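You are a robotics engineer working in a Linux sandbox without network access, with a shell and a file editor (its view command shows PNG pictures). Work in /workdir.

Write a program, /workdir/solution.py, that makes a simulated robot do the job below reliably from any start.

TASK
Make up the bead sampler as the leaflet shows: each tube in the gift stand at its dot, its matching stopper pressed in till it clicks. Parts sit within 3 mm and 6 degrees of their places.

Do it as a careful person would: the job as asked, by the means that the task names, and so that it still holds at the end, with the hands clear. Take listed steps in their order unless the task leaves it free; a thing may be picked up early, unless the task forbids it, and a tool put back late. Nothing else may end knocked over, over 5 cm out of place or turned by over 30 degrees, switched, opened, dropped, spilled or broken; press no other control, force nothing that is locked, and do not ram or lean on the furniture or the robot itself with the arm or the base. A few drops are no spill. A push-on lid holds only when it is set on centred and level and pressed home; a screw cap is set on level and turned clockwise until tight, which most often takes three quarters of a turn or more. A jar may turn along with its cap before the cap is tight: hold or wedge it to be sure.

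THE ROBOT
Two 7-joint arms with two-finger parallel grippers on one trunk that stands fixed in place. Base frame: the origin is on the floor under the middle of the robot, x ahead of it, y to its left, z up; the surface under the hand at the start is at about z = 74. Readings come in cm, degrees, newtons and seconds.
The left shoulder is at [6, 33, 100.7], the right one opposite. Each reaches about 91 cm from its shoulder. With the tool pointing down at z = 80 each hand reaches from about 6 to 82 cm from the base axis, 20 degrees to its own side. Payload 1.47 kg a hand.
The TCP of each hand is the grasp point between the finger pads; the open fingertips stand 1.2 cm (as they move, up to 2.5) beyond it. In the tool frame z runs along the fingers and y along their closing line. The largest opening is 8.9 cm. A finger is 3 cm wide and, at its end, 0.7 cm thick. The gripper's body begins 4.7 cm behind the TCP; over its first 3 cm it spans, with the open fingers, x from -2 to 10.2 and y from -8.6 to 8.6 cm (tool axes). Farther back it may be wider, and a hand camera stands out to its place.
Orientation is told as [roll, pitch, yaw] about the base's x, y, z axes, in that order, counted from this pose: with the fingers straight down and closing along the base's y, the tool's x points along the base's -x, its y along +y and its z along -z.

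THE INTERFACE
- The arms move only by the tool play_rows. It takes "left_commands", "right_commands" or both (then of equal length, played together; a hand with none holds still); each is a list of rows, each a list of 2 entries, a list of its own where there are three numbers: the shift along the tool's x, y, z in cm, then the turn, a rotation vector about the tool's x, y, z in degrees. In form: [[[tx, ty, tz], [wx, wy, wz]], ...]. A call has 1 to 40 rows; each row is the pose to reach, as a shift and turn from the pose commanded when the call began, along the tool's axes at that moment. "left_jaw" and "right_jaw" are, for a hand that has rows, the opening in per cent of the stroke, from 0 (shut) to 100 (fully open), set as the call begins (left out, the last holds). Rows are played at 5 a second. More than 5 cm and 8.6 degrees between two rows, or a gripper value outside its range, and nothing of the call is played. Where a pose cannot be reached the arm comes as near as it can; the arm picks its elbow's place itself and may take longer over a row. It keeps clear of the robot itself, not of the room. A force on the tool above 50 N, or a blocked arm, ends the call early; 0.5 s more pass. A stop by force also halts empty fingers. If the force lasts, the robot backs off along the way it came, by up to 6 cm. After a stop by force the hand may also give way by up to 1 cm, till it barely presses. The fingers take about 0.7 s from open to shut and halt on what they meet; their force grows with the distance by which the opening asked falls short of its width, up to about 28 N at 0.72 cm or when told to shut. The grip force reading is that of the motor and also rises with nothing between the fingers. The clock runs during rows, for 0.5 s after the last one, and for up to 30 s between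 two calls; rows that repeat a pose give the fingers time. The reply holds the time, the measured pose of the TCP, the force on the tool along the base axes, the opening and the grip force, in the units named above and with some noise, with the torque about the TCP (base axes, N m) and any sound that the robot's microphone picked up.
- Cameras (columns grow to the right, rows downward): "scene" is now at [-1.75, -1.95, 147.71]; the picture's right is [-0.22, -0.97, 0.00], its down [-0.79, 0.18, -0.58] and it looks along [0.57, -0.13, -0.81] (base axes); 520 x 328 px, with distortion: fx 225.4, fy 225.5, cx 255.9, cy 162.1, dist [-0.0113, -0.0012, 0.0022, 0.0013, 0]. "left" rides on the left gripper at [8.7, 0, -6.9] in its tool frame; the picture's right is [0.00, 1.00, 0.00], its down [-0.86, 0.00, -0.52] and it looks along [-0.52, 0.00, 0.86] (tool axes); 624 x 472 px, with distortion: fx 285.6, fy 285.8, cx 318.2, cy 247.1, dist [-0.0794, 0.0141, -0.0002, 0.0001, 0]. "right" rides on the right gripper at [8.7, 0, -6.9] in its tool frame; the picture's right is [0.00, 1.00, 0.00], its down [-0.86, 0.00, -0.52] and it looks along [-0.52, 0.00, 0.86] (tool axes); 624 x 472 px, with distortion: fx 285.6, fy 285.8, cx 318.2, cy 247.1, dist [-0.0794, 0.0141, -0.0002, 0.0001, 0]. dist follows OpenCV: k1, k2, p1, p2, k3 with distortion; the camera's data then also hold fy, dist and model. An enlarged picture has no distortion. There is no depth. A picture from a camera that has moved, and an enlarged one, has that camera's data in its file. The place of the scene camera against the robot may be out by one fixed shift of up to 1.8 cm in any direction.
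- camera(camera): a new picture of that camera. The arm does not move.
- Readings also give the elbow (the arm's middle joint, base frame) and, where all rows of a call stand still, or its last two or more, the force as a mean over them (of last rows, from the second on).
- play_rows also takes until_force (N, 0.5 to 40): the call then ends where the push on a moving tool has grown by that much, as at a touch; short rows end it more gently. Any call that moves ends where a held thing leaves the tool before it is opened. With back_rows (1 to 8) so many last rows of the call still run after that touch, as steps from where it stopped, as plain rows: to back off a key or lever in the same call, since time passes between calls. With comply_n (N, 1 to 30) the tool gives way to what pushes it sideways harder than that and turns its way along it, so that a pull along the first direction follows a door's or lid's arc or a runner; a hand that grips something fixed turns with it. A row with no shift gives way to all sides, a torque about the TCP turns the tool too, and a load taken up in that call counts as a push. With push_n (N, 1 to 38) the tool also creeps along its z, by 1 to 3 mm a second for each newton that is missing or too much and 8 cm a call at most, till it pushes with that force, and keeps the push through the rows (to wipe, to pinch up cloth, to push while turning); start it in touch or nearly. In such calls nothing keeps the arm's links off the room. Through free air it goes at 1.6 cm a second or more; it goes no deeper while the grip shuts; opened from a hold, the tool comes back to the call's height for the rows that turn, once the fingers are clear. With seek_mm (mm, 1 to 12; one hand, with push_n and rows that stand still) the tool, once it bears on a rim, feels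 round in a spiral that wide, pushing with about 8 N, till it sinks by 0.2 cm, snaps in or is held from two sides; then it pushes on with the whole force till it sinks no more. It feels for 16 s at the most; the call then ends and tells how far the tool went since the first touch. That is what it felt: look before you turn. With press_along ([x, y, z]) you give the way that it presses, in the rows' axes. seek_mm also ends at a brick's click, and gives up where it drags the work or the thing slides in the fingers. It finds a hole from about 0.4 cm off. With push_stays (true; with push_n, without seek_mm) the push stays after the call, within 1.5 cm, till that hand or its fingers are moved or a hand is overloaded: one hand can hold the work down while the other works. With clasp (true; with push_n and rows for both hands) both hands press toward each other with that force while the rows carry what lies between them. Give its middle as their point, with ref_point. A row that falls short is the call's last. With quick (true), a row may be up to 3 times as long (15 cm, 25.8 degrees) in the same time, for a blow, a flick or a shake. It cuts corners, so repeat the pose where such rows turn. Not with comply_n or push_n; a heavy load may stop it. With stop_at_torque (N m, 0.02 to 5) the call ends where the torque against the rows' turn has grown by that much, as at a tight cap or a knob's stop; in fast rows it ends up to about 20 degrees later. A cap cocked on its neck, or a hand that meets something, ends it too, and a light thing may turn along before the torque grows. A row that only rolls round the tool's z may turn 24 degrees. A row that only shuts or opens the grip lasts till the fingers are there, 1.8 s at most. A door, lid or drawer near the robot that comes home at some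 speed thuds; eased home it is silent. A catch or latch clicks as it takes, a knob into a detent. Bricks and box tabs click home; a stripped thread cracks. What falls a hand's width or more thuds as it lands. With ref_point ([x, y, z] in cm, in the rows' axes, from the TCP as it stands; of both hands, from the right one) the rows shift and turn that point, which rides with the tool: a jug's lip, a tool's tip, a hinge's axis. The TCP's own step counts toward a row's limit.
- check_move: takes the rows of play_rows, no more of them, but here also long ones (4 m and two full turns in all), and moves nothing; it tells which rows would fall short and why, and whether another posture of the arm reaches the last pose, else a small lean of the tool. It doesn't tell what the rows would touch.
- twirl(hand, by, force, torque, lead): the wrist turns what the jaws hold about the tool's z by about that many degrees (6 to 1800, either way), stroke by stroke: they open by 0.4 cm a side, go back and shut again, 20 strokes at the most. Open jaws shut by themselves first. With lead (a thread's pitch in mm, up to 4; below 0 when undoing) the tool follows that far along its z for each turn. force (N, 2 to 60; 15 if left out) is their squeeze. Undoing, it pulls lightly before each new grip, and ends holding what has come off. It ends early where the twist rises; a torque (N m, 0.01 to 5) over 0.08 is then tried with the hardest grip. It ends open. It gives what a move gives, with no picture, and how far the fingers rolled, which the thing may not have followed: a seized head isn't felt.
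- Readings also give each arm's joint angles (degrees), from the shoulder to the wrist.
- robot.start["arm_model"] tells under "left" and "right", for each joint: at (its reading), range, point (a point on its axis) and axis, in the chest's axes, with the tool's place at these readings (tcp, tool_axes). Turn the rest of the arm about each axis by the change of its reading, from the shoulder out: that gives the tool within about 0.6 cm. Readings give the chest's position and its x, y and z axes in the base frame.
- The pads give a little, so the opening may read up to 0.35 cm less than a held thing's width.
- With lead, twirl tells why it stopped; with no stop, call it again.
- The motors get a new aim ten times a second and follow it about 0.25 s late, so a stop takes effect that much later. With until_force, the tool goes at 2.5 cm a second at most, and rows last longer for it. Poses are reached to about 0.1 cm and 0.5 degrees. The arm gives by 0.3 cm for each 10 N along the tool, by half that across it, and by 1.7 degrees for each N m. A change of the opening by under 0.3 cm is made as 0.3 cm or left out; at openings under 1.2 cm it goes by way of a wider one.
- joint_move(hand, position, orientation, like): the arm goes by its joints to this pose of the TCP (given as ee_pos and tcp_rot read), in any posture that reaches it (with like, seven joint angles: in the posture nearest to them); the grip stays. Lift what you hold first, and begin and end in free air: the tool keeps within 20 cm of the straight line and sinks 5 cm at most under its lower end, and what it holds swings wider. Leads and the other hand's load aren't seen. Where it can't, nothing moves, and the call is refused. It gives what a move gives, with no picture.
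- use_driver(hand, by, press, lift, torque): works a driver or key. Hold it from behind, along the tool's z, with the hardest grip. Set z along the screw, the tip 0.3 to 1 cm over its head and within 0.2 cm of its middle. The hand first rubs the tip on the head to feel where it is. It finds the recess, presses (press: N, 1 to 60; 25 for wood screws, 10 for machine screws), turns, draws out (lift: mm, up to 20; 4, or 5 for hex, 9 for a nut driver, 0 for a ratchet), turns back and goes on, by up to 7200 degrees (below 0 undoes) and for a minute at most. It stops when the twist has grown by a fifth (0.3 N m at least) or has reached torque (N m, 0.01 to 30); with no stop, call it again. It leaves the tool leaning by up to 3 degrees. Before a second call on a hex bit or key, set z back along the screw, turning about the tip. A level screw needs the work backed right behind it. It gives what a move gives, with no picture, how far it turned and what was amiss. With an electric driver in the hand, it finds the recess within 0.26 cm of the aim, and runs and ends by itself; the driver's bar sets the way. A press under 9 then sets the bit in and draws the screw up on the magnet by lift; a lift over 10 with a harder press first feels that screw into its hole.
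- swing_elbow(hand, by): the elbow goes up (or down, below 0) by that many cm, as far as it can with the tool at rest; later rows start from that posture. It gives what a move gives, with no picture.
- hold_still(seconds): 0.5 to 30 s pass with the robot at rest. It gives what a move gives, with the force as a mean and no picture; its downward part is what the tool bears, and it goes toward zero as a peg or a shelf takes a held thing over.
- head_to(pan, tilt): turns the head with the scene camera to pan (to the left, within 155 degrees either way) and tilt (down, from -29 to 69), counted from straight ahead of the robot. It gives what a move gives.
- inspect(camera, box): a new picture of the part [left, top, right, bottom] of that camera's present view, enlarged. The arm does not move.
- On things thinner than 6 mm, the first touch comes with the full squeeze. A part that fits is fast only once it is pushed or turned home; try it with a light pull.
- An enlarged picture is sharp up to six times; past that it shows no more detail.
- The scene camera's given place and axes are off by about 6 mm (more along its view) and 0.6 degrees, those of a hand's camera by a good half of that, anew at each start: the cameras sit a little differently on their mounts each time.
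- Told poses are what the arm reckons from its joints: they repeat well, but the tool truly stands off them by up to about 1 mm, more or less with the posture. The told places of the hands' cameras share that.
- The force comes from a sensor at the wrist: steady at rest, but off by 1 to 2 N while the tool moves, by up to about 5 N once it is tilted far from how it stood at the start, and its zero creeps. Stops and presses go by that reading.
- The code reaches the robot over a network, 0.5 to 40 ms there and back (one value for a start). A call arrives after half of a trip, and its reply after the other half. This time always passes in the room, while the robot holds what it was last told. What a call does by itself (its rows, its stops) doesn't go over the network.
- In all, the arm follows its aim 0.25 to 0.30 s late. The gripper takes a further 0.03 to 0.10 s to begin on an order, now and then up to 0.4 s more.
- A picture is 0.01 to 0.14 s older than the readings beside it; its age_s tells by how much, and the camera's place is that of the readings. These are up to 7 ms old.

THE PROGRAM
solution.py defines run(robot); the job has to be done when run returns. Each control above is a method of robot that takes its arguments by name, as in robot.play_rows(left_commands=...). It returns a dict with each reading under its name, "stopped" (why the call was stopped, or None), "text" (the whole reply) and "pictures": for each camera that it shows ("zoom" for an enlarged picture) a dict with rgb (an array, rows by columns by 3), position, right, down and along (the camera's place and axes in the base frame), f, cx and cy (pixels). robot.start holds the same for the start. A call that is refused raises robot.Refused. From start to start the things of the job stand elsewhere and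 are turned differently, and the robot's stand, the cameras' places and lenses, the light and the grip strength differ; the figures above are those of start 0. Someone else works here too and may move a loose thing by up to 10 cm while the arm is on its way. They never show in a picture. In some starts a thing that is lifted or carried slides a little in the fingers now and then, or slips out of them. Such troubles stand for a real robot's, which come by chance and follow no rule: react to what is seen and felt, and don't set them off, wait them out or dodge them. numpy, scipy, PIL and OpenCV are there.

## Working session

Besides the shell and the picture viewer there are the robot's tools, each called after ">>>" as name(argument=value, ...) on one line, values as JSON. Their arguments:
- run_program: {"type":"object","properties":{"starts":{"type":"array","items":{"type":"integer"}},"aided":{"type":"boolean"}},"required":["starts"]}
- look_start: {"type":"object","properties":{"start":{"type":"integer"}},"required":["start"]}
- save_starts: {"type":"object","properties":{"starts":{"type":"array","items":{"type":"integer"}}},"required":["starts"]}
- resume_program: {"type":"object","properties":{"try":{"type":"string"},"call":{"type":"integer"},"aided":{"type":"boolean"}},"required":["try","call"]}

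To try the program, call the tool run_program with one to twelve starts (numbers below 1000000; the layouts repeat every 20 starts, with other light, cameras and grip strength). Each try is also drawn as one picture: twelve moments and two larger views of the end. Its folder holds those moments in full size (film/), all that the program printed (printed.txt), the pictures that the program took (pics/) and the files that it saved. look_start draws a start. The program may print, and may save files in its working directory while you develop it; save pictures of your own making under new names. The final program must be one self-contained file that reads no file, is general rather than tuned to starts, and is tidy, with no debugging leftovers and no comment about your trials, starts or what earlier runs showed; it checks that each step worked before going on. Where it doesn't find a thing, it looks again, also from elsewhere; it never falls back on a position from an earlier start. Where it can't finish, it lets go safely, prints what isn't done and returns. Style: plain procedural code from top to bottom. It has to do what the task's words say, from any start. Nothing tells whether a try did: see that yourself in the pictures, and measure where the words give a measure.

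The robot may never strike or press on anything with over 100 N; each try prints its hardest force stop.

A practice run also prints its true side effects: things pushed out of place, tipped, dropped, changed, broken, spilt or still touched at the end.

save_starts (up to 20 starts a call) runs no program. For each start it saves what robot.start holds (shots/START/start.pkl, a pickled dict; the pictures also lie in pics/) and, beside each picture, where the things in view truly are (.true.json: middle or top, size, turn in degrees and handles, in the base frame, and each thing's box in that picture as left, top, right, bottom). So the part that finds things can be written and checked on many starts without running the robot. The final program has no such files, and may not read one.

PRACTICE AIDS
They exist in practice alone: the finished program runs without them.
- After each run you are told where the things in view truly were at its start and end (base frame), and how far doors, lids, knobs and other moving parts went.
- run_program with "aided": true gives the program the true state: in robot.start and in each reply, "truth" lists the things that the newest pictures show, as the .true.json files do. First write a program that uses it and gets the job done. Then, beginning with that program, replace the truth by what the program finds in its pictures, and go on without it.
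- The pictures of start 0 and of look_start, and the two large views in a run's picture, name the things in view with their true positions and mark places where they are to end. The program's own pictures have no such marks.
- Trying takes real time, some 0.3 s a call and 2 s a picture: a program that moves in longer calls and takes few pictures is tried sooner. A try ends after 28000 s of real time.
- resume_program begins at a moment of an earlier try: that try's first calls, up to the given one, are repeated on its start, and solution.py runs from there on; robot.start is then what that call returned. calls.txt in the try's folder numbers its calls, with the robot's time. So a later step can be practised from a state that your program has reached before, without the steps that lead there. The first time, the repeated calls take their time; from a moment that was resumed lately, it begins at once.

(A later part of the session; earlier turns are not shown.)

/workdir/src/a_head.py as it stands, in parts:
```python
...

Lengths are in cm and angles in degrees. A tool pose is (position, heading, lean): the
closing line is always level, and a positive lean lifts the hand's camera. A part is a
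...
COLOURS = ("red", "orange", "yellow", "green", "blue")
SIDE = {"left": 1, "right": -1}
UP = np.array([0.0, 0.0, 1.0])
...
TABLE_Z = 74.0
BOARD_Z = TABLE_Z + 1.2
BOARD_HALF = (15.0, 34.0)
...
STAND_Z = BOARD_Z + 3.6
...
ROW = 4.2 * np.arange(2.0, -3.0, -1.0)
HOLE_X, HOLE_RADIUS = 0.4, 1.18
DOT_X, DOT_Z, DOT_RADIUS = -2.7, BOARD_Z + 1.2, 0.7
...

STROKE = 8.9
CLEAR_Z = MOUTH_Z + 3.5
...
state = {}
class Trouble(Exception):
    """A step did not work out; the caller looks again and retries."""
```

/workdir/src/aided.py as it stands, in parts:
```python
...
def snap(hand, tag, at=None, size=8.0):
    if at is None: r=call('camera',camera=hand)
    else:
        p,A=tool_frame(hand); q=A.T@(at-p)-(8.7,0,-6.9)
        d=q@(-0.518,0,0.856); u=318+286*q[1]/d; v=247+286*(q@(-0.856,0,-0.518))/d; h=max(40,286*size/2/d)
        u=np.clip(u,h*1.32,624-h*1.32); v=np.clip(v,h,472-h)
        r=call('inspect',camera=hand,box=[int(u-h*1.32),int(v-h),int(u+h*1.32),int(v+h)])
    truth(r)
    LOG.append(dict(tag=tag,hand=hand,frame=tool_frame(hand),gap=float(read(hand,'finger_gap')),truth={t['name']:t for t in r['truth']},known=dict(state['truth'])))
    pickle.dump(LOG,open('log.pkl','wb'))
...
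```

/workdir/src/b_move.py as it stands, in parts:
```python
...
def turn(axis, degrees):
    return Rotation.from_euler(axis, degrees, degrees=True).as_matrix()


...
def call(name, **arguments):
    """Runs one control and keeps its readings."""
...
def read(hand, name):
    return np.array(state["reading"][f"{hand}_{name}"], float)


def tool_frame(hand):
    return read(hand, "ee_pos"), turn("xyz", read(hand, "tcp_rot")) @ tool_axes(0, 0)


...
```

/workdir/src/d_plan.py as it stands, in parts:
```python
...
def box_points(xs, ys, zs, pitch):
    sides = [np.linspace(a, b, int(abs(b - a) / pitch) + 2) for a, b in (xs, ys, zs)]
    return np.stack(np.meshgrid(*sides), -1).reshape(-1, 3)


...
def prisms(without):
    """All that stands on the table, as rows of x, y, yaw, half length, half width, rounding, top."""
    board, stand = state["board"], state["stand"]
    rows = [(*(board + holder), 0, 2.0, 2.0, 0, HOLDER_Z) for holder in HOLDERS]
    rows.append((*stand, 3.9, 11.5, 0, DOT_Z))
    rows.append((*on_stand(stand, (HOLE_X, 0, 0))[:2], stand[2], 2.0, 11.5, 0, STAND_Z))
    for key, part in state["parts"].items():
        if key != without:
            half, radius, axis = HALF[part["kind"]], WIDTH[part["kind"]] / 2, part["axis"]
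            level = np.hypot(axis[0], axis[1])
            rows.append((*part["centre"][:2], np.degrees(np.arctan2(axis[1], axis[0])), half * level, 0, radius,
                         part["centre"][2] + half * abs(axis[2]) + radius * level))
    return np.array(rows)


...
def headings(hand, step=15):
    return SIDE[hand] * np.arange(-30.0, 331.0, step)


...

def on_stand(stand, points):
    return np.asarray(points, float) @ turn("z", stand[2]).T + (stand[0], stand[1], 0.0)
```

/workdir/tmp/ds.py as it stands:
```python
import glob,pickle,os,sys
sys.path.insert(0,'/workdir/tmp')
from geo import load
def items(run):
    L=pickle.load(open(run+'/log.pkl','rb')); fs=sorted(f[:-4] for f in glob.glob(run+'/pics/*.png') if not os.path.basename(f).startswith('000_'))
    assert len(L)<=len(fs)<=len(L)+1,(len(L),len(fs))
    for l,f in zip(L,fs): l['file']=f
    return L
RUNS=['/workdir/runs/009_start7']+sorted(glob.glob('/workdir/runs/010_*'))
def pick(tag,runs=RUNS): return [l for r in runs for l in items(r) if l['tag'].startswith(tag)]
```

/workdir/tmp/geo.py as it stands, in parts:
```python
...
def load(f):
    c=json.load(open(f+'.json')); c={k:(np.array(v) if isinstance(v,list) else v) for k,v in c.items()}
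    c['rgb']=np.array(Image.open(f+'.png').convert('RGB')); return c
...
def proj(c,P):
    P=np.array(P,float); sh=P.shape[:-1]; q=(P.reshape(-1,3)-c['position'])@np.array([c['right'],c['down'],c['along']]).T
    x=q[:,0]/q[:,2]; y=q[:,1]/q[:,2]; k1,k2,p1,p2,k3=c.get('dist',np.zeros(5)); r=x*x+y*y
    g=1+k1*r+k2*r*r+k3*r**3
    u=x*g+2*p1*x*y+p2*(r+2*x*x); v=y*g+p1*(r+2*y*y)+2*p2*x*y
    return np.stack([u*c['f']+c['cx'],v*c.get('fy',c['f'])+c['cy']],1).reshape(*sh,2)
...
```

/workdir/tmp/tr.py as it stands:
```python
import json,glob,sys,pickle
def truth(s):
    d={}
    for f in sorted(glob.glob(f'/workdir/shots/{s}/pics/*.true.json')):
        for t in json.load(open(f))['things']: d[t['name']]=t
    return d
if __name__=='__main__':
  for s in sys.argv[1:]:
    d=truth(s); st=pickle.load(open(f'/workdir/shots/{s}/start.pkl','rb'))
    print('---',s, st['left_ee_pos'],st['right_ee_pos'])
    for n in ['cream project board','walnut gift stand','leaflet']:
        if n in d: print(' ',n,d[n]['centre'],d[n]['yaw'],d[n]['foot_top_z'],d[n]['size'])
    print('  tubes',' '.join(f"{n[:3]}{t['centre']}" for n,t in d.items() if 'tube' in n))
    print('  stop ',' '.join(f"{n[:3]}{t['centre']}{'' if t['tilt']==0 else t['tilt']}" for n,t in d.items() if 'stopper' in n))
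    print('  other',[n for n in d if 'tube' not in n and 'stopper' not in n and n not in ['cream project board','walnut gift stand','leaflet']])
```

View /workdir/tmp/a.png

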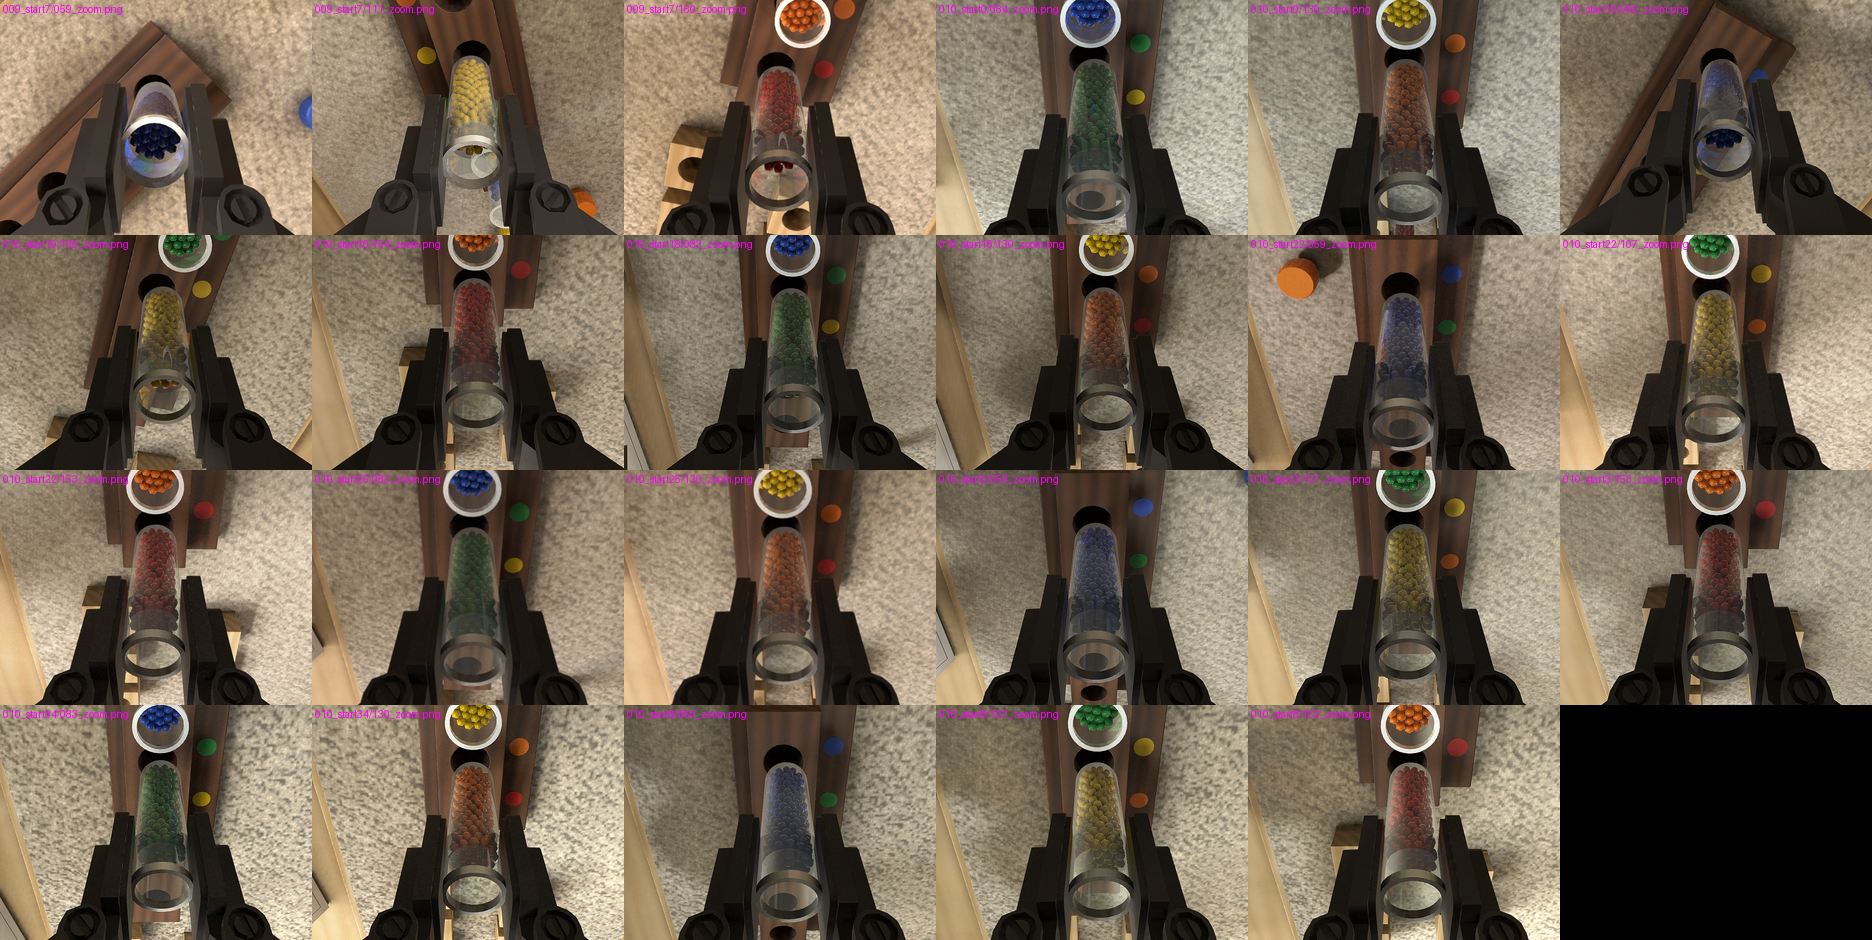

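View /workdir/tmp/b.png

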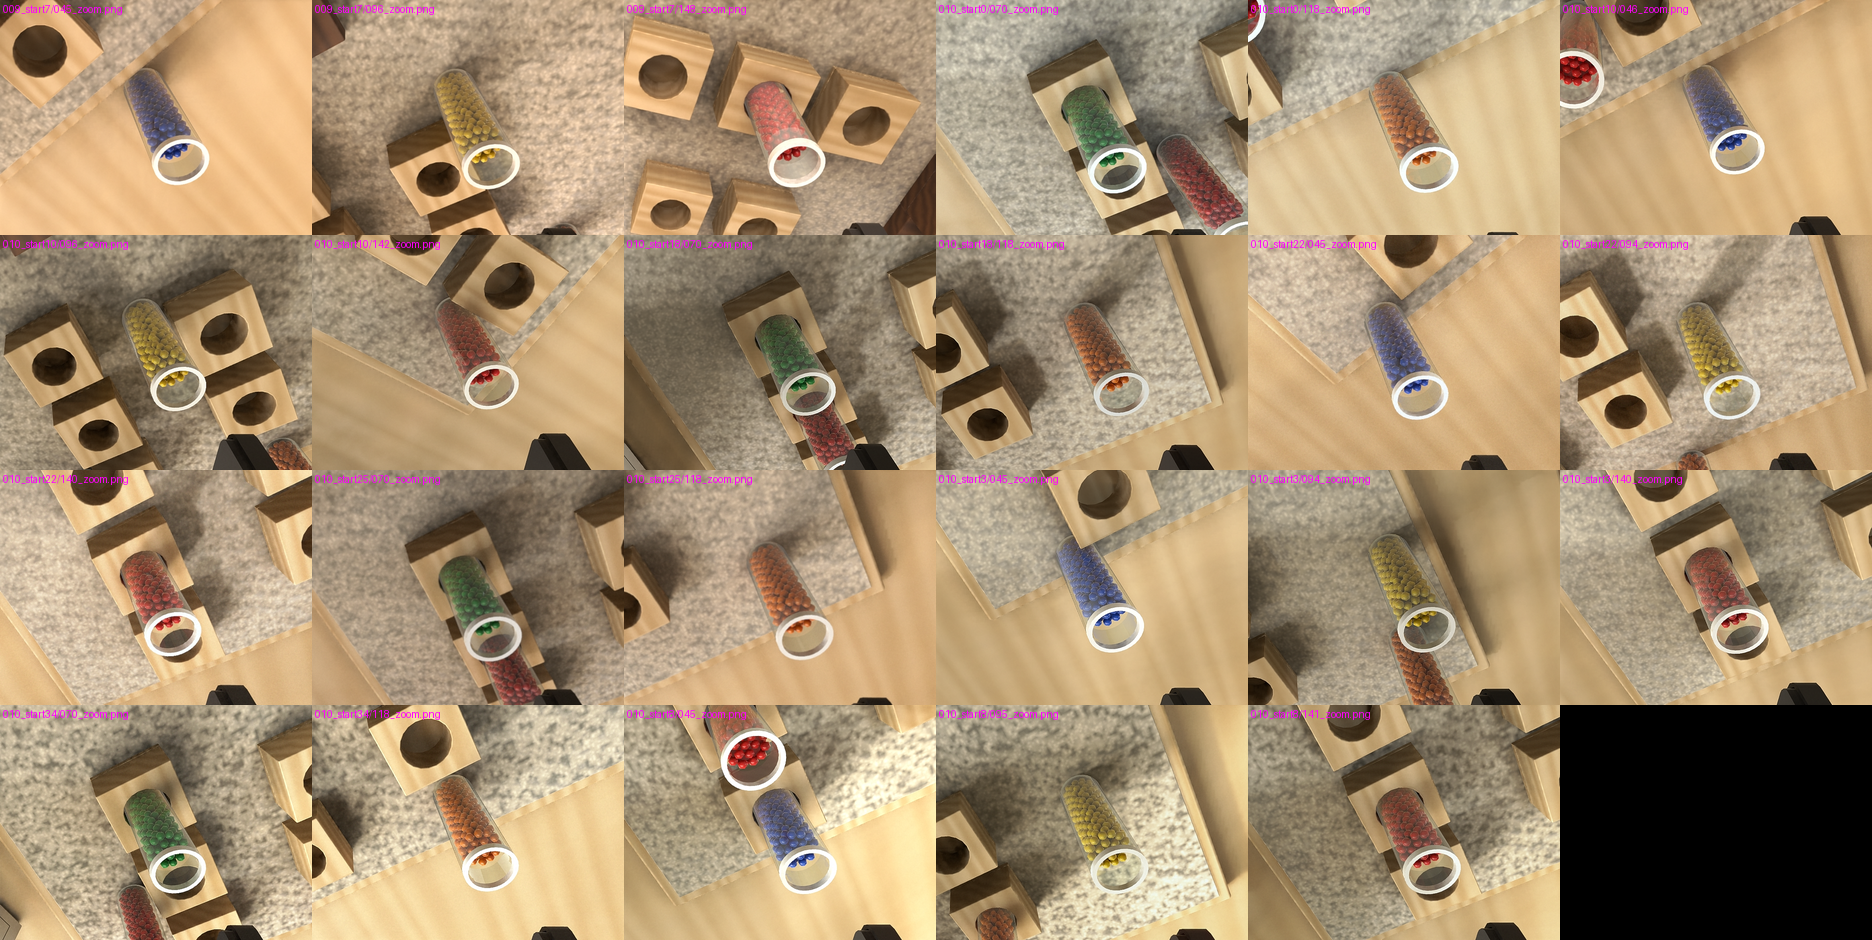

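```bash
cd /workdir/tmp; python3 -c "import matplotlib; print(matplotlib.__version__)"; cat > chroma.py <<'E'
from ds import *
from geo import *
import pickle
from PIL import ImageDraw
from tr import truth
pts=[]
def samp(c,P,r=1):
    uv=proj(c,P); u,v=np.round(uv).astype(int)
    if not(5<u<618 and 5<v<295): return None
    return np.median(c['rgb'][v-r:v+r+1,u-r:u+r+1].reshape(-1,3),0)
def do(c,T):
    if 'cream project board' not in T: return
    b=np.array(T['cream project board']['centre'][:2])
    f=[samp(c,[b[0]+dx,b[1]+dy,75.2],4) for dx in(-12,-8,-4,10) for dy in range(-30,31,5)]; f=[x for x in f if x is not None]
    if len(f)<5: return
    w=np.median(f,0); W.append(w)
    def add(n,x):
        if x is not None: pts.append((n,x/w))
    for x in f[::4]: add('felt',x)
    for dy in (-38,-20,0,20,40): add('table',samp(c,[b[0]-18,b[1]+dy,74],2))
    for h in ((-3.5,22),(-3.5,27.5)): add('holder',samp(c,[b[0]+h[0],b[1]+h[1],77.6],1))
    for n,t in T.items():
        if 'tube' in n: add('t'+n.split()[0],samp(c,np.array(t['centre'])+[0,0,0.5],3))
        if 'stopper' in n: add('s'+n.split()[0],samp(c,np.array(t['centre'])+[0,0,0.9],2))
    for k,col in enumerate(('red','orange','yellow','green','blue')):
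        add('d'+col,samp(c,[b[0]-0.2,b[1]+8.4-4.2*k,76.4],1)); add('walnut',samp(c,[b[0]+4.4,b[1]+8.4-4.2*k,78.8],1))
W=[]
for s in range(20):
    for h in('left','right'): do(load(f'../shots/{s}/pics/000_{h}'),truth(s))
for l in pick('survey'): do(load(l['file']),l['known'])
W=np.array(W); print('felt',np.percentile(W/W[:,1:2],[0,50,100],0).round(2),W[:,1].min(),W[:,1].max())
im=Image.new('RGB',(1000,1000),'white'); d=ImageDraw.Draw(im)
col=dict(felt='grey',table='tan',holder='magenta',walnut='black',red='red',orange='darkorange',yellow='gold',green='green',blue='blue')
import collections; G=collections.defaultdict(list)
for n,x in pts:
    x=np.maximum(x,0.02); a=(x[0]-(x[1]+x[2])/2)/x.max(); bb=0.866*(x[1]-x[2])/x.max()
    G[n].append((np.degrees(np.arctan2(bb,a)),1-x.min()/x.max(),x.max()))
    u,v=500+480*a,500-480*bb
    if n in col: d.ellipse([u-2,v-2,u+2,v+2],fill=col[n])
    elif n[0]=='t': d.line([u-4,v,u+4,v],fill=col[n[1:]]); d.line([u,v-4,u,v+4],fill=col[n[1:]])
    elif n[0]=='s': d.ellipse([u-4,v-4,u+4,v+4],outline=col[n[1:]])
    else: d.rectangle([u-3,v-3,u+3,v+3],outline=col[n[1:]])
im.resize((800,800),Image.LANCZOS).save('a.png')
for n in sorted(G):
    p=np.percentile(G[n],[5,50,95],0); print(f'{n:8s} hue',p[:,0].round(),'sat',p[:,1].round(2),'val',p[:,2].round(2))
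E
python3 chroma.py
```

```text
felt [[0.97 1.   0.8 ]
 [1.09 1.   0.86]
 [1.25 1.   0.97]] 123.0 255.0
dblue    hue [-132. -129.   15.] sat [0.17 0.63 0.72] val [0.29 0.73 1.05]
dgreen   hue [ 21. 132. 138.] sat [0.24 0.45 0.6 ] val [0.28 0.51 0.76]
dorange  hue [16. 23. 25.] sat [0.35 0.64 0.76] val [0.32 0.83 1.08]
dred     hue [-3. -1. 10.] sat [0.35 0.62 0.7 ] val [0.35 0.71 0.92]
dyellow  hue [23. 53. 54.] sat [0.37 0.65 0.79] val [0.31 0.89 1.1 ]
felt     hue [-161.    1.  136.] sat [0.   0.02 0.29] val [0.67 1.01 1.23]
holder   hue [33. 39. 77.] sat [0.09 0.19 0.29] val [1.01 1.2  1.43]
sblue    hue [-135. -133. -132.] sat [0.64 0.71 0.77] val [1.01 1.33 1.54]
sgreen   hue [132. 135. 138.] sat [0.57 0.62 0.67] val [0.54 0.76 0.98]
sorange  hue [23. 27. 35.] sat [0.43 0.72 0.82] val [0.93 1.19 1.35]
sred     hue [-3. -1. -0.] sat [0.65 0.72 0.77] val [0.86 1.07 1.24]
syellow  hue [52. 55. 70.] sat [0.47 0.75 0.87] val [0.88 1.19 1.38]
table    hue [35. 38. 50.] sat [0.14 0.24 0.3 ] val [0.84 1.11 1.35]
tblue    hue [-132. -128. -122.] sat [0.19 0.41 0.66] val [0.54 0.7  0.96]
tgreen   hue [120. 138. 147.] sat [0.13 0.27 0.34] val [0.45 0.58 0.68]
torange  hue [-22.  18.  22.] sat [0.08 0.41 0.74] val [0.64 0.79 1.15]
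tred     hue [-8. -2.  4.] sat [0.19 0.4  0.69] val [0.54 0.64 0.75]
tyellow  hue [46. 51. 68.] sat [0.07 0.38 0.76] val [0.65 0.88 1.17]
walnut   hue [ 5. 17. 24.] sat [0.04 0.26 0.5 ] val [0.25 0.63 0.91]Traceback (most recent call last):
  File "<string>", line 1, in <module>
    import matplotlib; print(matplotlib.__version__)
    ^^^^^^^^^^^^^^^^^
ModuleNotFoundError: No module named 'matplotlib'
```

View /workdir/tmp/a.png

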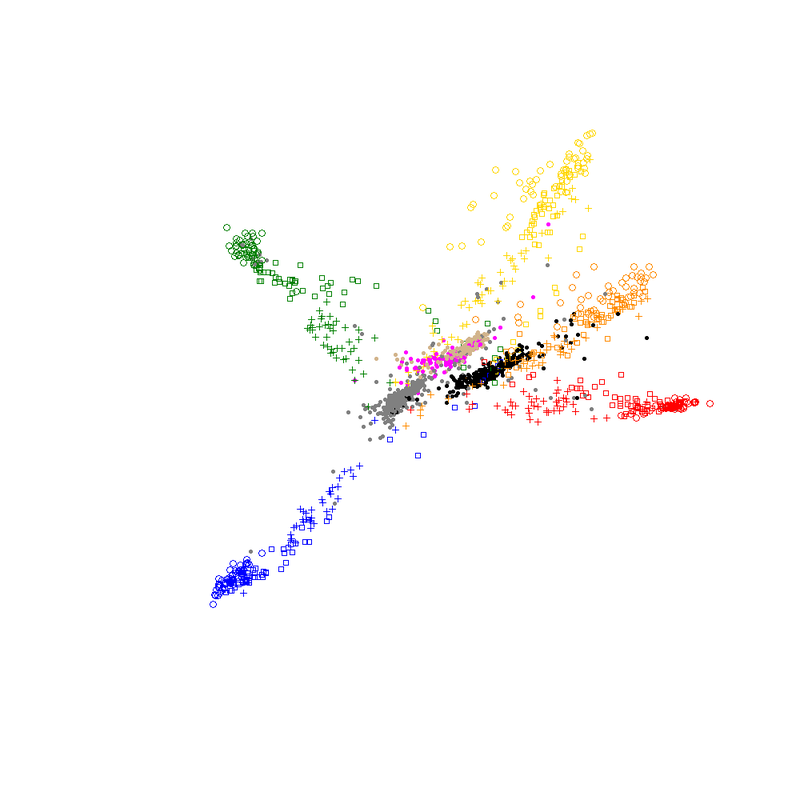

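```bash
cd /workdir; cat > src/c_see.py <<'E'


# ---------------------------------------------------------------- pictures

def mount_corrected(position, axes, error):
    """A camera's place and axes (right, down, along) with its mounting error taken out."""
    return position + error[:3] @ axes, Rotation.from_rotvec(error[3:], degrees=True).as_matrix() @ axes


def make_view(camera, picture):
    """A picture without distortion or colour cast, with its camera's data and the fingers masked."""
    f, cx, cy = picture["f"], picture["cx"], picture["cy"]
    rgb = np.asarray(picture["rgb"], np.float32)
    if "dist" in picture:
        lens = np.array([[f, 0, cx], [0, picture["fy"], cy], [0, 0, 1]])
        rgb = cv2.undistort(rgb, lens, np.asarray(picture["dist"], float), None,
                            np.array([[f, 0, cx], [0, f, cy], [0, 0, 1]]))
    told = np.array(picture["position"], float), np.array([picture[k] for k in ("right", "down", "along")], float)
    view = {"camera": camera, "rgb": rgb, "told": told, "f": f, "middle": np.array([cx, cy]), "maps": {}}
    view["position"], view["axes"] = mount_corrected(*told, state["mount"][camera])
    view["free"] = np.ones(rgb.shape[:2], np.float32)
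    if camera in SIDE:
        view["tool"] = position, axes = tool_frame(camera)
        inner = float(read(camera, "finger_gap")) / 2
        back = 1.3 * (max(0.0, inner - 1.3) / 3.15) ** 2
        for side in (1, -1):
            for ys, zs in (((inner, inner + 1.4), (-1.6, 2.6)), ((inner - 0.5, inner + 5.2), (-4.0, -1.6))):
                corners = box_points((-1.6, 1.6), ys, zs, 99) * (1, side, 1) - (0, 0, back)
                pixels = project(view, position + corners @ axes.T).clip(-9000, 9000).astype(np.int32)
                cv2.fillConvexPoly(view["free"], cv2.convexHull(pixels), 0)
    return view


def look(camera):
    return make_view(camera, call("camera", camera=camera)["pictures"][camera])


def look_closely(hand, points, margin):
    """An enlarged picture of these points, with that margin around them."""
    lens = state["robot"].start["pictures"][hand]
    position, axes = tool_frame(hand)
    whole = {"position": position + axes @ state["lens"][hand][0], "axes": state["lens"][hand][1] @ axes.T,
             "f": lens["f"], "middle": np.array([lens["cx"], lens["cy"]])}
    points = np.atleast_2d(points)
    pixels = project(whole, np.vstack([points + step * whole["axes"][k] for k in (0, 1) for step in (-margin, margin)]))
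    size = np.array(lens["rgb"].shape[1::-1], float)
    half = size / 2 * np.clip((np.ptp(pixels, axis=0) / size).max(), 0.2, 0.95)
    middle = np.clip((pixels.min(0) + pixels.max(0)) / 2, half, size - half)
    box = [int(value) for value in (*(middle - half), *(middle + half))]
    return make_view(hand, call("inspect", camera=hand, box=box)["pictures"]["zoom"])


def project(view, points):
    seen = (points - view["position"]) @ view["axes"].T
    return view["middle"] + view["f"] * seen[..., :2] / seen[..., 2:].clip(0.5)


def sample(image, pixels):
    """The image's values at pixels of any shape; zero outside the picture."""
    flat = pixels.reshape(-1, 2).astype(np.float32)
    grid = np.resize(flat, (-(-len(flat) // 1024), 1024, 2))
    values = cv2.remap(image, grid, None, cv2.INTER_LINEAR).reshape(-1, *image.shape[2:])
    return values[:len(flat)].reshape(*pixels.shape[:-1], *image.shape[2:])


def pixels_per_cm(view, point):
    return view["f"] / max(3.0, (point - view["position"]) @ view["axes"][2])


def blurred(image, sigma):
    return cv2.GaussianBlur(image, (0, 0), max(0.3, min(sigma, 12.0)))


def balanced(view):
    """The picture with the board's felt as white."""
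    if "balanced" not in view["maps"]:
        view["maps"]["balanced"] = blurred(view["rgb"], 0.8) / state["white"][view["camera"]]
    return view["maps"]["balanced"]


def ramp(values, low, high):
    return ((values - low) / (high - low)).clip(0, 1)


def colour_map(view, kind, colour):
    """From 0 to 1: how well each pixel fits the beads, or the stopper and dot, of this colour."""
    if (kind, colour) not in view["maps"]:
        if "hsv" not in view["maps"]:
            view["maps"]["hsv"] = cv2.split(cv2.cvtColor(balanced(view), cv2.COLOR_RGB2HSV))
        hue, saturation, value = view["maps"]["hsv"]
        low, high, faint, dark = HUES[colour]
        past = (hue - (low + high) / 2 + 180) % 360 - 180
        if kind == "stopper":
            faint, dark = 0.42, 0.7 * dark
        view["maps"][kind, colour] = (ramp((high - low) / 2 - abs(past), -3, 3) * ramp(saturation, faint, faint + 0.14)
                                      * ramp(value, dark, dark + 0.12) * view["free"])
    return view["maps"][kind, colour]


def edge_map(view, sigma):
    """Edge strength as a vector at twice the edge's angle, so that light and dark sides count alike."""
    maps = view["maps"]
    if "edges" not in maps:
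        image = np.log(blurred(view["rgb"], 1.1) + 25)
        du, dv = (cv2.Sobel(image, cv2.CV_32F, *order, scale=1 / 8) for order in ((1, 0), (0, 1)))
        uu, vv, uv = (du * du).mean(2), (dv * dv).mean(2), (du * dv).mean(2)
        maps["edges"] = np.dstack([uu - vv, 2 * uv]) * (4.0 / (uu + vv + 2e-4) ** 0.7)[..., None]
    level = int(round(np.log2(max(sigma, 0.5))))
    if level not in maps:
        maps[level] = blurred(maps["edges"], 2.0 ** level) * 1.3 ** max(level, 0)
    return maps[level]


def edge_fit(view, points, tangents, blur):
    """How strongly the picture has edges at these outline points, running along these tangents."""
    pixels = project(view, points)
    along = project(view, points + 0.05 * tangents) - pixels
    du, dv = along[..., 0], along[..., 1]
    edges = sample(edge_map(view, blur * pixels_per_cm(view, points.reshape(-1, 3)[0])), pixels)
    return (edges[..., 0] * (dv * dv - du * du) - edges[..., 1] * 2 * du * dv) / (du * du + dv * dv + 1e-6)


def search(score, guess, spread, blur=0.2, rounds=12, count=400):
    """Finds the best values near the guess by ever narrower sampling; score(tries, blur) rates each row."""
    dice = np.random.default_rng(1)
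    best, shape = np.array(guess, float), np.diag(np.array(spread, float))
    for step in range(rounds):
        tries = best + dice.standard_normal((count * (3 if step == 0 else 1), len(best))) @ shape.T
        tries[0] = best
        values = score(tries, blur * (0.015 / blur) ** min(1.0, step / (rounds - 4)))
        order = np.argsort(-values)
        best = tries[order[0]]
        near = tries[order[:count // 14]] - best
        shape = np.linalg.cholesky(0.75 * near.T @ near / len(near) + 0.1 * shape @ shape.T + 1e-10 * np.eye(len(best)))
    return best, values[order[0]]


# ---------------------------------------------------------------- the board, the leaflet and the stand

def placed(poses, points):
    """Points of a thing's own frame in the base frame, for one or many poses (x, y, yaw)."""
    poses, points = np.asarray(poses, float)[..., None, :], np.asarray(points, float)
    cos, sin = np.cos(np.radians(poses[..., 2])), np.sin(np.radians(poses[..., 2]))
    x, y, z = np.atleast_2d(points).T
    result = np.stack([poses[..., 0] + cos * x - sin * y, poses[..., 1] + sin * x + cos * y, z + 0 * cos], -1)
    return result[..., 0, :] if points.ndim == 1 else result


def frame_points(half_x, half_y, z):
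    """Points round a rectangle."""
    xs, ys = np.linspace(-1, 1, 12)[1:-1], np.linspace(-1, 1, 22)[1:-1]
    return np.array([(x * half_x, side * half_y, z) for x in xs for side in (-1, 1)]
                    + [(side * half_x, y * half_y, z) for y in ys for side in (-1, 1)])


def greyness(view):
    """Higher on felt and paper than on wood."""
    if "grey" not in view["maps"]:
        rgb = blurred(view["rgb"], 1.0) + 10
        view["maps"]["grey"] = np.log(rgb[..., 2] / rgb[..., 0])
    return view["maps"]["grey"]


def contrast(views, image_of, poses, inner, outer, most):
    """How much the image is higher at a thing's inner points than at the outer ones paired with them."""
    total = 0.0
    for view in views:
        pixels = [project(view, placed(poses, points)) for points in (inner, outer)]
        both = sample(view["free"], pixels[0]) * sample(view["free"], pixels[1])
        step = sample(image_of(view), pixels[0]) - sample(image_of(view), pixels[1])
        total = total + (both * step.clip(-most, most)).mean(-1) / most
    return total / len(views)


def find_board(views, guess, spread):
    """The board's pose from the rim of its felt, and how clearly that shows."""
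    def score(poses, blur):
        band = 0.25 + blur
        inner = frame_points(*(np.array(BOARD_HALF) - 0.5 - band), BOARD_Z)
        outer = frame_points(*(np.array(BOARD_HALF) - 0.5 + band), BOARD_Z)
        return contrast(views, greyness, poses, inner, outer, 0.15)
    return search(score, guess, spread, blur=max(spread[:2]) / 2, count=600)


def find_leaflet(view, board):
    """The pose of the middle of the leaflet's front foot, and how clearly that shows."""
    def score(poses, blur):
        band = 0.7 + blur
        sides = [(rise, side) for rise in np.linspace(2, 9, 8) for side in (-1, 1)]
        foot = np.linspace(-19, 19, 16)
        inner = [(LEAFLET_SLOPE * band, y, TABLE_Z + band) for y in foot]
        inner += [(LEAFLET_SLOPE * rise, side * (LEAFLET_HALF - band), TABLE_Z + rise) for rise, side in sides]
        outer = [(-min(band, 1.2), y, TABLE_Z) for y in foot]
        outer += [(LEAFLET_SLOPE * rise, side * (LEAFLET_HALF + band), TABLE_Z + rise) for rise, side in sides]
        return contrast([view], greyness, poses, inner, outer, 0.25)
    return search(score, (*placed(board, (20.0, 0, 0))[:2], board[2]), (2.5, 9.0, 5.0), blur=2.0, count=600)


def take_white(views, board):
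    """Notes the colour of the felt as this camera sees it."""
    felt = placed(board, box_points((-13, 13), (-32, 32), (BOARD_Z, BOARD_Z), 1.5))
    colours = []
    for view in views:
        pixels = project(view, felt)
        colours.append(sample(blurred(view["rgb"], 2.0), pixels)[sample(view["free"], pixels) > 0.99])
    colours = np.vstack(colours)
    colours = colours[(colours.max(1) < 250) & (colours[:, 1] > 0.7 * np.median(colours[:, 1]))]
    if len(colours) < 30:
        raise Trouble("the board is not in view")
    state["white"][views[0]["camera"]] = (np.median(colours / colours[:, 1:2], axis=0)
                                          * np.median(colours[:, 1])).astype(np.float32)


def stand_marks():
    """The centres and radii of the five dots and the five holes."""
    return (np.array([(DOT_X, y, DOT_Z) for y in ROW] + [(HOLE_X, y, STAND_Z) for y in ROW]),
            np.repeat([DOT_RADIUS, HOLE_RADIUS], len(ROW)))


def circle(count):
    """Points and tangents of the level unit circle."""
    angles = np.linspace(0, 2 * np.pi, count, endpoint=False)
    points = np.stack([np.cos(angles), np.sin(angles), 0 * angles], -1)
    return points, np.cross(UP, points)


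def fit_stand(views, guess, spread=(0.3, 0.3, 1.0)):
    """The stand's pose from the outlines of its dots and holes, and how many of these fit."""
    centres, radii = stand_marks()
    ring, tangents = circle(20)
    points = (centres[:, None] + radii[:, None, None] * ring).reshape(-1, 3)
    tangents = np.tile(tangents, (len(radii), 1))

    def fits(poses, blur):
        outline, along = placed(poses, points), placed(poses * (0, 0, 1), tangents)
        return np.array([edge_fit(view, outline, along, blur) for view in views])

    pose, _ = search(lambda poses, blur: fits(poses, blur).mean((0, 2)), guess, spread,
                     blur=max(0.1, spread[0] / 2), count=250)
    marks = fits(pose, 0.02).reshape(len(views), len(radii), -1)
    return pose, int((np.percentile(marks, 35, axis=2).max(0) > EDGE_SEEN).sum())


def find_stand(views):
    """Searches the board for the dark stand, and reads the order of its dots."""
    def darkness(view):
        return ramp(balanced(view)[..., 1], 0.6, 0.35)

    def score(poses, blur):
        band = 0.8 + blur
        inner, outer = frame_points(3.0, 10.5, DOT_Z), frame_points(4.2 + band, 11.8 + band, DOT_Z)
        return contrast(views, darkness, poses, inner, outer, 1.0)

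    rough, _ = search(score, state["board"], (7.0, 10.0, 30.0), blur=2.0, count=700)
    options = []
    for half_turn in (0, 180):
        pose, marks = fit_stand(views, rough + (0, 0, half_turn), (0.8, 0.6, 2.5))
        dots = placed(pose, stand_marks()[0][:len(ROW)])
        tints = np.array([sum(sample(colour_map(view, "tube", colour), project(view, dots)) for view in views)
                          for colour in COLOURS])
        order = [COLOURS[k] for k in tints.argmax(0)]
        if len(set(order)) == len(COLOURS) and marks >= 4:
            options.append((marks, pose, order))
    if not options:
        raise Trouble("the gift stand is not to be seen")
    _, state["stand"], state["order"] = max(options, key=lambda option: option[0])


def calibrate(hand, views):
    """Finds how the hand's camera sits on its mount, from views of the stand at several headings."""
    centres, radii = stand_marks()
    ring, tangents = circle(32)
    sightings = []
    for view in views:
        rough, _ = fit_stand([view], state["stand"], (0.6, 0.6, 1.5))
        for centre, radius in zip(centres, radii):
            outline = placed(rough, centre) + radius * ring

            def fits(shifts, blur):
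                return edge_fit(view, outline + shifts[..., None, :] @ np.eye(2, 3), tangents, blur)

            shift, _ = search(lambda shifts, blur: fits(shifts, blur).mean(-1), (0, 0), (0.08, 0.08),
                              blur=0.05, rounds=7, count=90)
            if np.percentile(fits(shift, 0.02), 20) > EDGE_SEEN:
                sightings.append((view, centre, project(view, placed(rough, centre) + (*shift, 0))))

    def misfit(values):
        errors = [values[:3] / 0.5, values[3:6] / 0.5, values[9:] / 0.08]
        for view, centre, pixel in sightings:
            position, axes = mount_corrected(*view["told"], values[:6])
            point = placed(values[6:9], centre) + values[9] * UP
            seen = project({**view, "position": position, "axes": axes}, point)
            errors.append((seen - pixel) / pixels_per_cm(view, point) / 0.02)
        return np.concatenate(errors)

    result = least_squares(misfit, np.r_[np.zeros(6), state["stand"], 0.0], loss="soft_l1")
    if len(sightings) < 12 or np.median(abs(result.fun[7:])) > 2.0:
        raise Trouble(f"the {hand} camera could not be checked against the stand")
    state["mount"][hand], state["stand"] = result.x[:6], result.x[6:9]
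    state["debug"] = sightings, result
E
python3 - <<'E'
s=open('/workdir/src/a_head.py').read()
s=s.replace("STROKE = 8.9","""LEAFLET_HALF, LEAFLET_SLOPE = 21.0, 0.36

# Per colour: its range of hues, and the least saturation and brightness of its beads.
HUES = {"red": (-14, 9, 0.2, 0.15), "orange": (12, 33, 0.27, 0.42), "yellow": (44, 75, 0.24, 0.4),
        "green": (105, 165, 0.1, 0.1), "blue": (205, 250, 0.12, 0.1)}
EDGE_SEEN = 0.1

STROKE = 8.9""")
open('/workdir/src/a_head.py','w').write(s)
s=open('/workdir/src/d_plan.py').read()
s=s[:s.index("\n\ndef on_stand")]
s=s.replace("on_stand(","placed(")
open('/workdir/src/d_plan.py','w').write(s)
E
cat > tmp/off.py <<'E'
import sys,types,json,pickle,time,numpy as np,cv2,glob,os
sys.path.insert(0,'/workdir/tmp')
from geo import load
from ds import *
from PIL import Image
from scipy.spatial.transform import Rotation
S=types.ModuleType('S')
exec(compile(''.join(open(f).read() for f in sorted(glob.glob('/workdir/src/[a-e]_*.py'))),'sol','exec'),S.__dict__)
st=S.state
def reset():
    st.clear(); st.update(mount={k:np.zeros(6) for k in('left','right','scene')},white={k:np.ones(3,np.float32)*180 for k in('left','right','scene')},parts={},reading={})
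def view(l):
    h=l.get('hand','scene')
    if h!='scene':
        p,A=l['frame']; st['reading'].update({h+'_ee_pos':p,h+'_tcp_rot':Rotation.from_matrix(A@np.diag([-1,1,-1.])).as_euler('xyz',degrees=True),h+'_finger_gap':l['gap']})
    return S.make_view(h,load(l['file']))
def draw(v,pts,col=(255,0,255),im=None):
    im=np.ascontiguousarray(v['rgb'].clip(0,255).astype(np.uint8)) if im is None else im
    for u in S.project(v,np.reshape(pts,(-1,3))):
        if abs(u).max()<5000: cv2.circle(im,(int(u[0]*16),int(u[1]*16)),14,col,-1,cv2.LINE_AA,4)
    return im
def sheet(ims,cols,name='/workdir/tmp/a.png',sc=1):
    ims=[cv2.resize(i,(int(624*sc),int(472*sc)),interpolation=cv2.INTER_AREA) for i in ims]; ims+=[0*ims[0]]*(-len(ims)%cols)
    Image.fromarray(np.vstack([np.hstack(ims[k:k+cols]) for k in range(0,len(ims),cols)])).save(name)
np.set_printoptions(precision=2,suppress=True,linewidth=170)
E
cat > tmp/t1.py <<'E'
from off import *
out={}; res=[]
for r in RUNS:
    reset(); L=items(r); T=L[8]['known']; t0=time.time()
    sc=view(L[0]); b,q=S.find_board([sc],(55,-3,0),(9,8,6)); lf,ql=S.find_leaflet(sc,b)
    tb=np.array(T['cream project board']['centre'][:2]); tl=T.get('leaflet')
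    print(r[-12:],'board',b-[*tb,0],'%.2f'%q,'leaf',lf-[*(np.array(tl['centre'][:2])-S.turn('z',tl['yaw']+90)[:2,0]*9.65+b[:2]-tb),tl['yaw']+90] if tl else lf,'%.2f'%ql)
    st['board']=b
    for h in S.SIDE:
        sv=[view(l) for l in L if l['tag']=='survey' and l['hand']==h]; cv=[view(l) for l in L if l['tag']=='cal' and l['hand']==h]
        S.take_white(sv,b)
        S.find_stand(sv+cv); s0=st['stand'].copy()
        S.calibrate(h,cv); sg,rs=st['debug']
        sv=[view(l) for l in L if l['tag']=='survey' and l['hand']==h]
        b2,q2=S.find_board(sv,b,(1.5,1.5,1))
        print('  ',h,s0-[*tb,0],''.join(c[0] for c in st['order']),'cal',rs.x[:6],rs.x[6:9]-[*tb,0],'dz %.2f'%rs.x[9],len(sg),'rms %.2f'%np.sqrt(np.mean(rs.fun[7:]**2)),'board',b2-[*tb,0],'%.2f'%q2)
        res.append([(v['told'],v['f'],v['middle'],c,p) for v,c,p in sg]+[rs.x])
    out[r]=dict(mount=dict(st['mount']),white=dict(st['white']),board=b2,stand=st['stand'])
print(time.time()-t0)
pickle.dump((out,res),open('cal.pkl','wb'))
E
cd tmp; python3 t1.py
```

```text
s/009_start7 board [-1.59  1.79 -0.44] 0.43 leaf [ 0.4  -0.29 -1.25] 0.65
   left [2.6  0.01 0.38] roygb cal [ 0.26  0.03  0.5  -0.04  0.45  0.26] [2.5  0.21 0.39] dz 0.03 27 rms 2.25 board [-0.06 -0.18 -0.16] 0.30
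   right [ 2.51  0.12 -0.11] roygb cal [-0.54  0.26 -0.17 -0.37 -1.07 -0.36] [2.52 0.13 0.18] dz 0.03 30 rms 4.50 board [-0.11  0.49  0.4 ] 0.38
s/010_start0 board [ 0.84 -0.93  0.78] 0.48 leaf [ 1.13  0.08 -0.4 ] 0.82
   left [ 2.64  0.   -0.01] roygb cal [ 0.3   0.07  0.71 -0.58  0.68  0.26] [2.6  0.01 0.14] dz 0.05 30 rms 4.39 board [ 0.31 -0.35  0.24] 0.32
   right [ 2.6  -0.04  0.07] roygb cal [-0.27  0.16  0.11 -0.63 -0.43 -0.32] [ 2.48 -0.03 -0.36] dz 0.04 30 rms 4.01 board [ 0.42  0.25 -0.78] 0.38
/010_start10 board [-1.69 -1.63  0.52] 0.46 leaf [ 0.32  0.7  -0.44] 0.76
   left [1.78 0.45 0.43] roygb cal [-0.01  1.03 -0.15 -0.9   0.46  0.29] [2.52 0.15 0.29] dz 0.01 30 rms 2.49 board [-0.06 -0.14 -0.3 ] 0.32Traceback (most recent call last):
  File "/workdir/tmp/t1.py", line 13, in <module>
    S.calibrate(h,cv); sg,rs=st['debug']
    ~~~~~~~~~~~^^^^^^
  File "sol", line 505, in calibrate
S.Trouble: the right camera could not be checked against the stand
```

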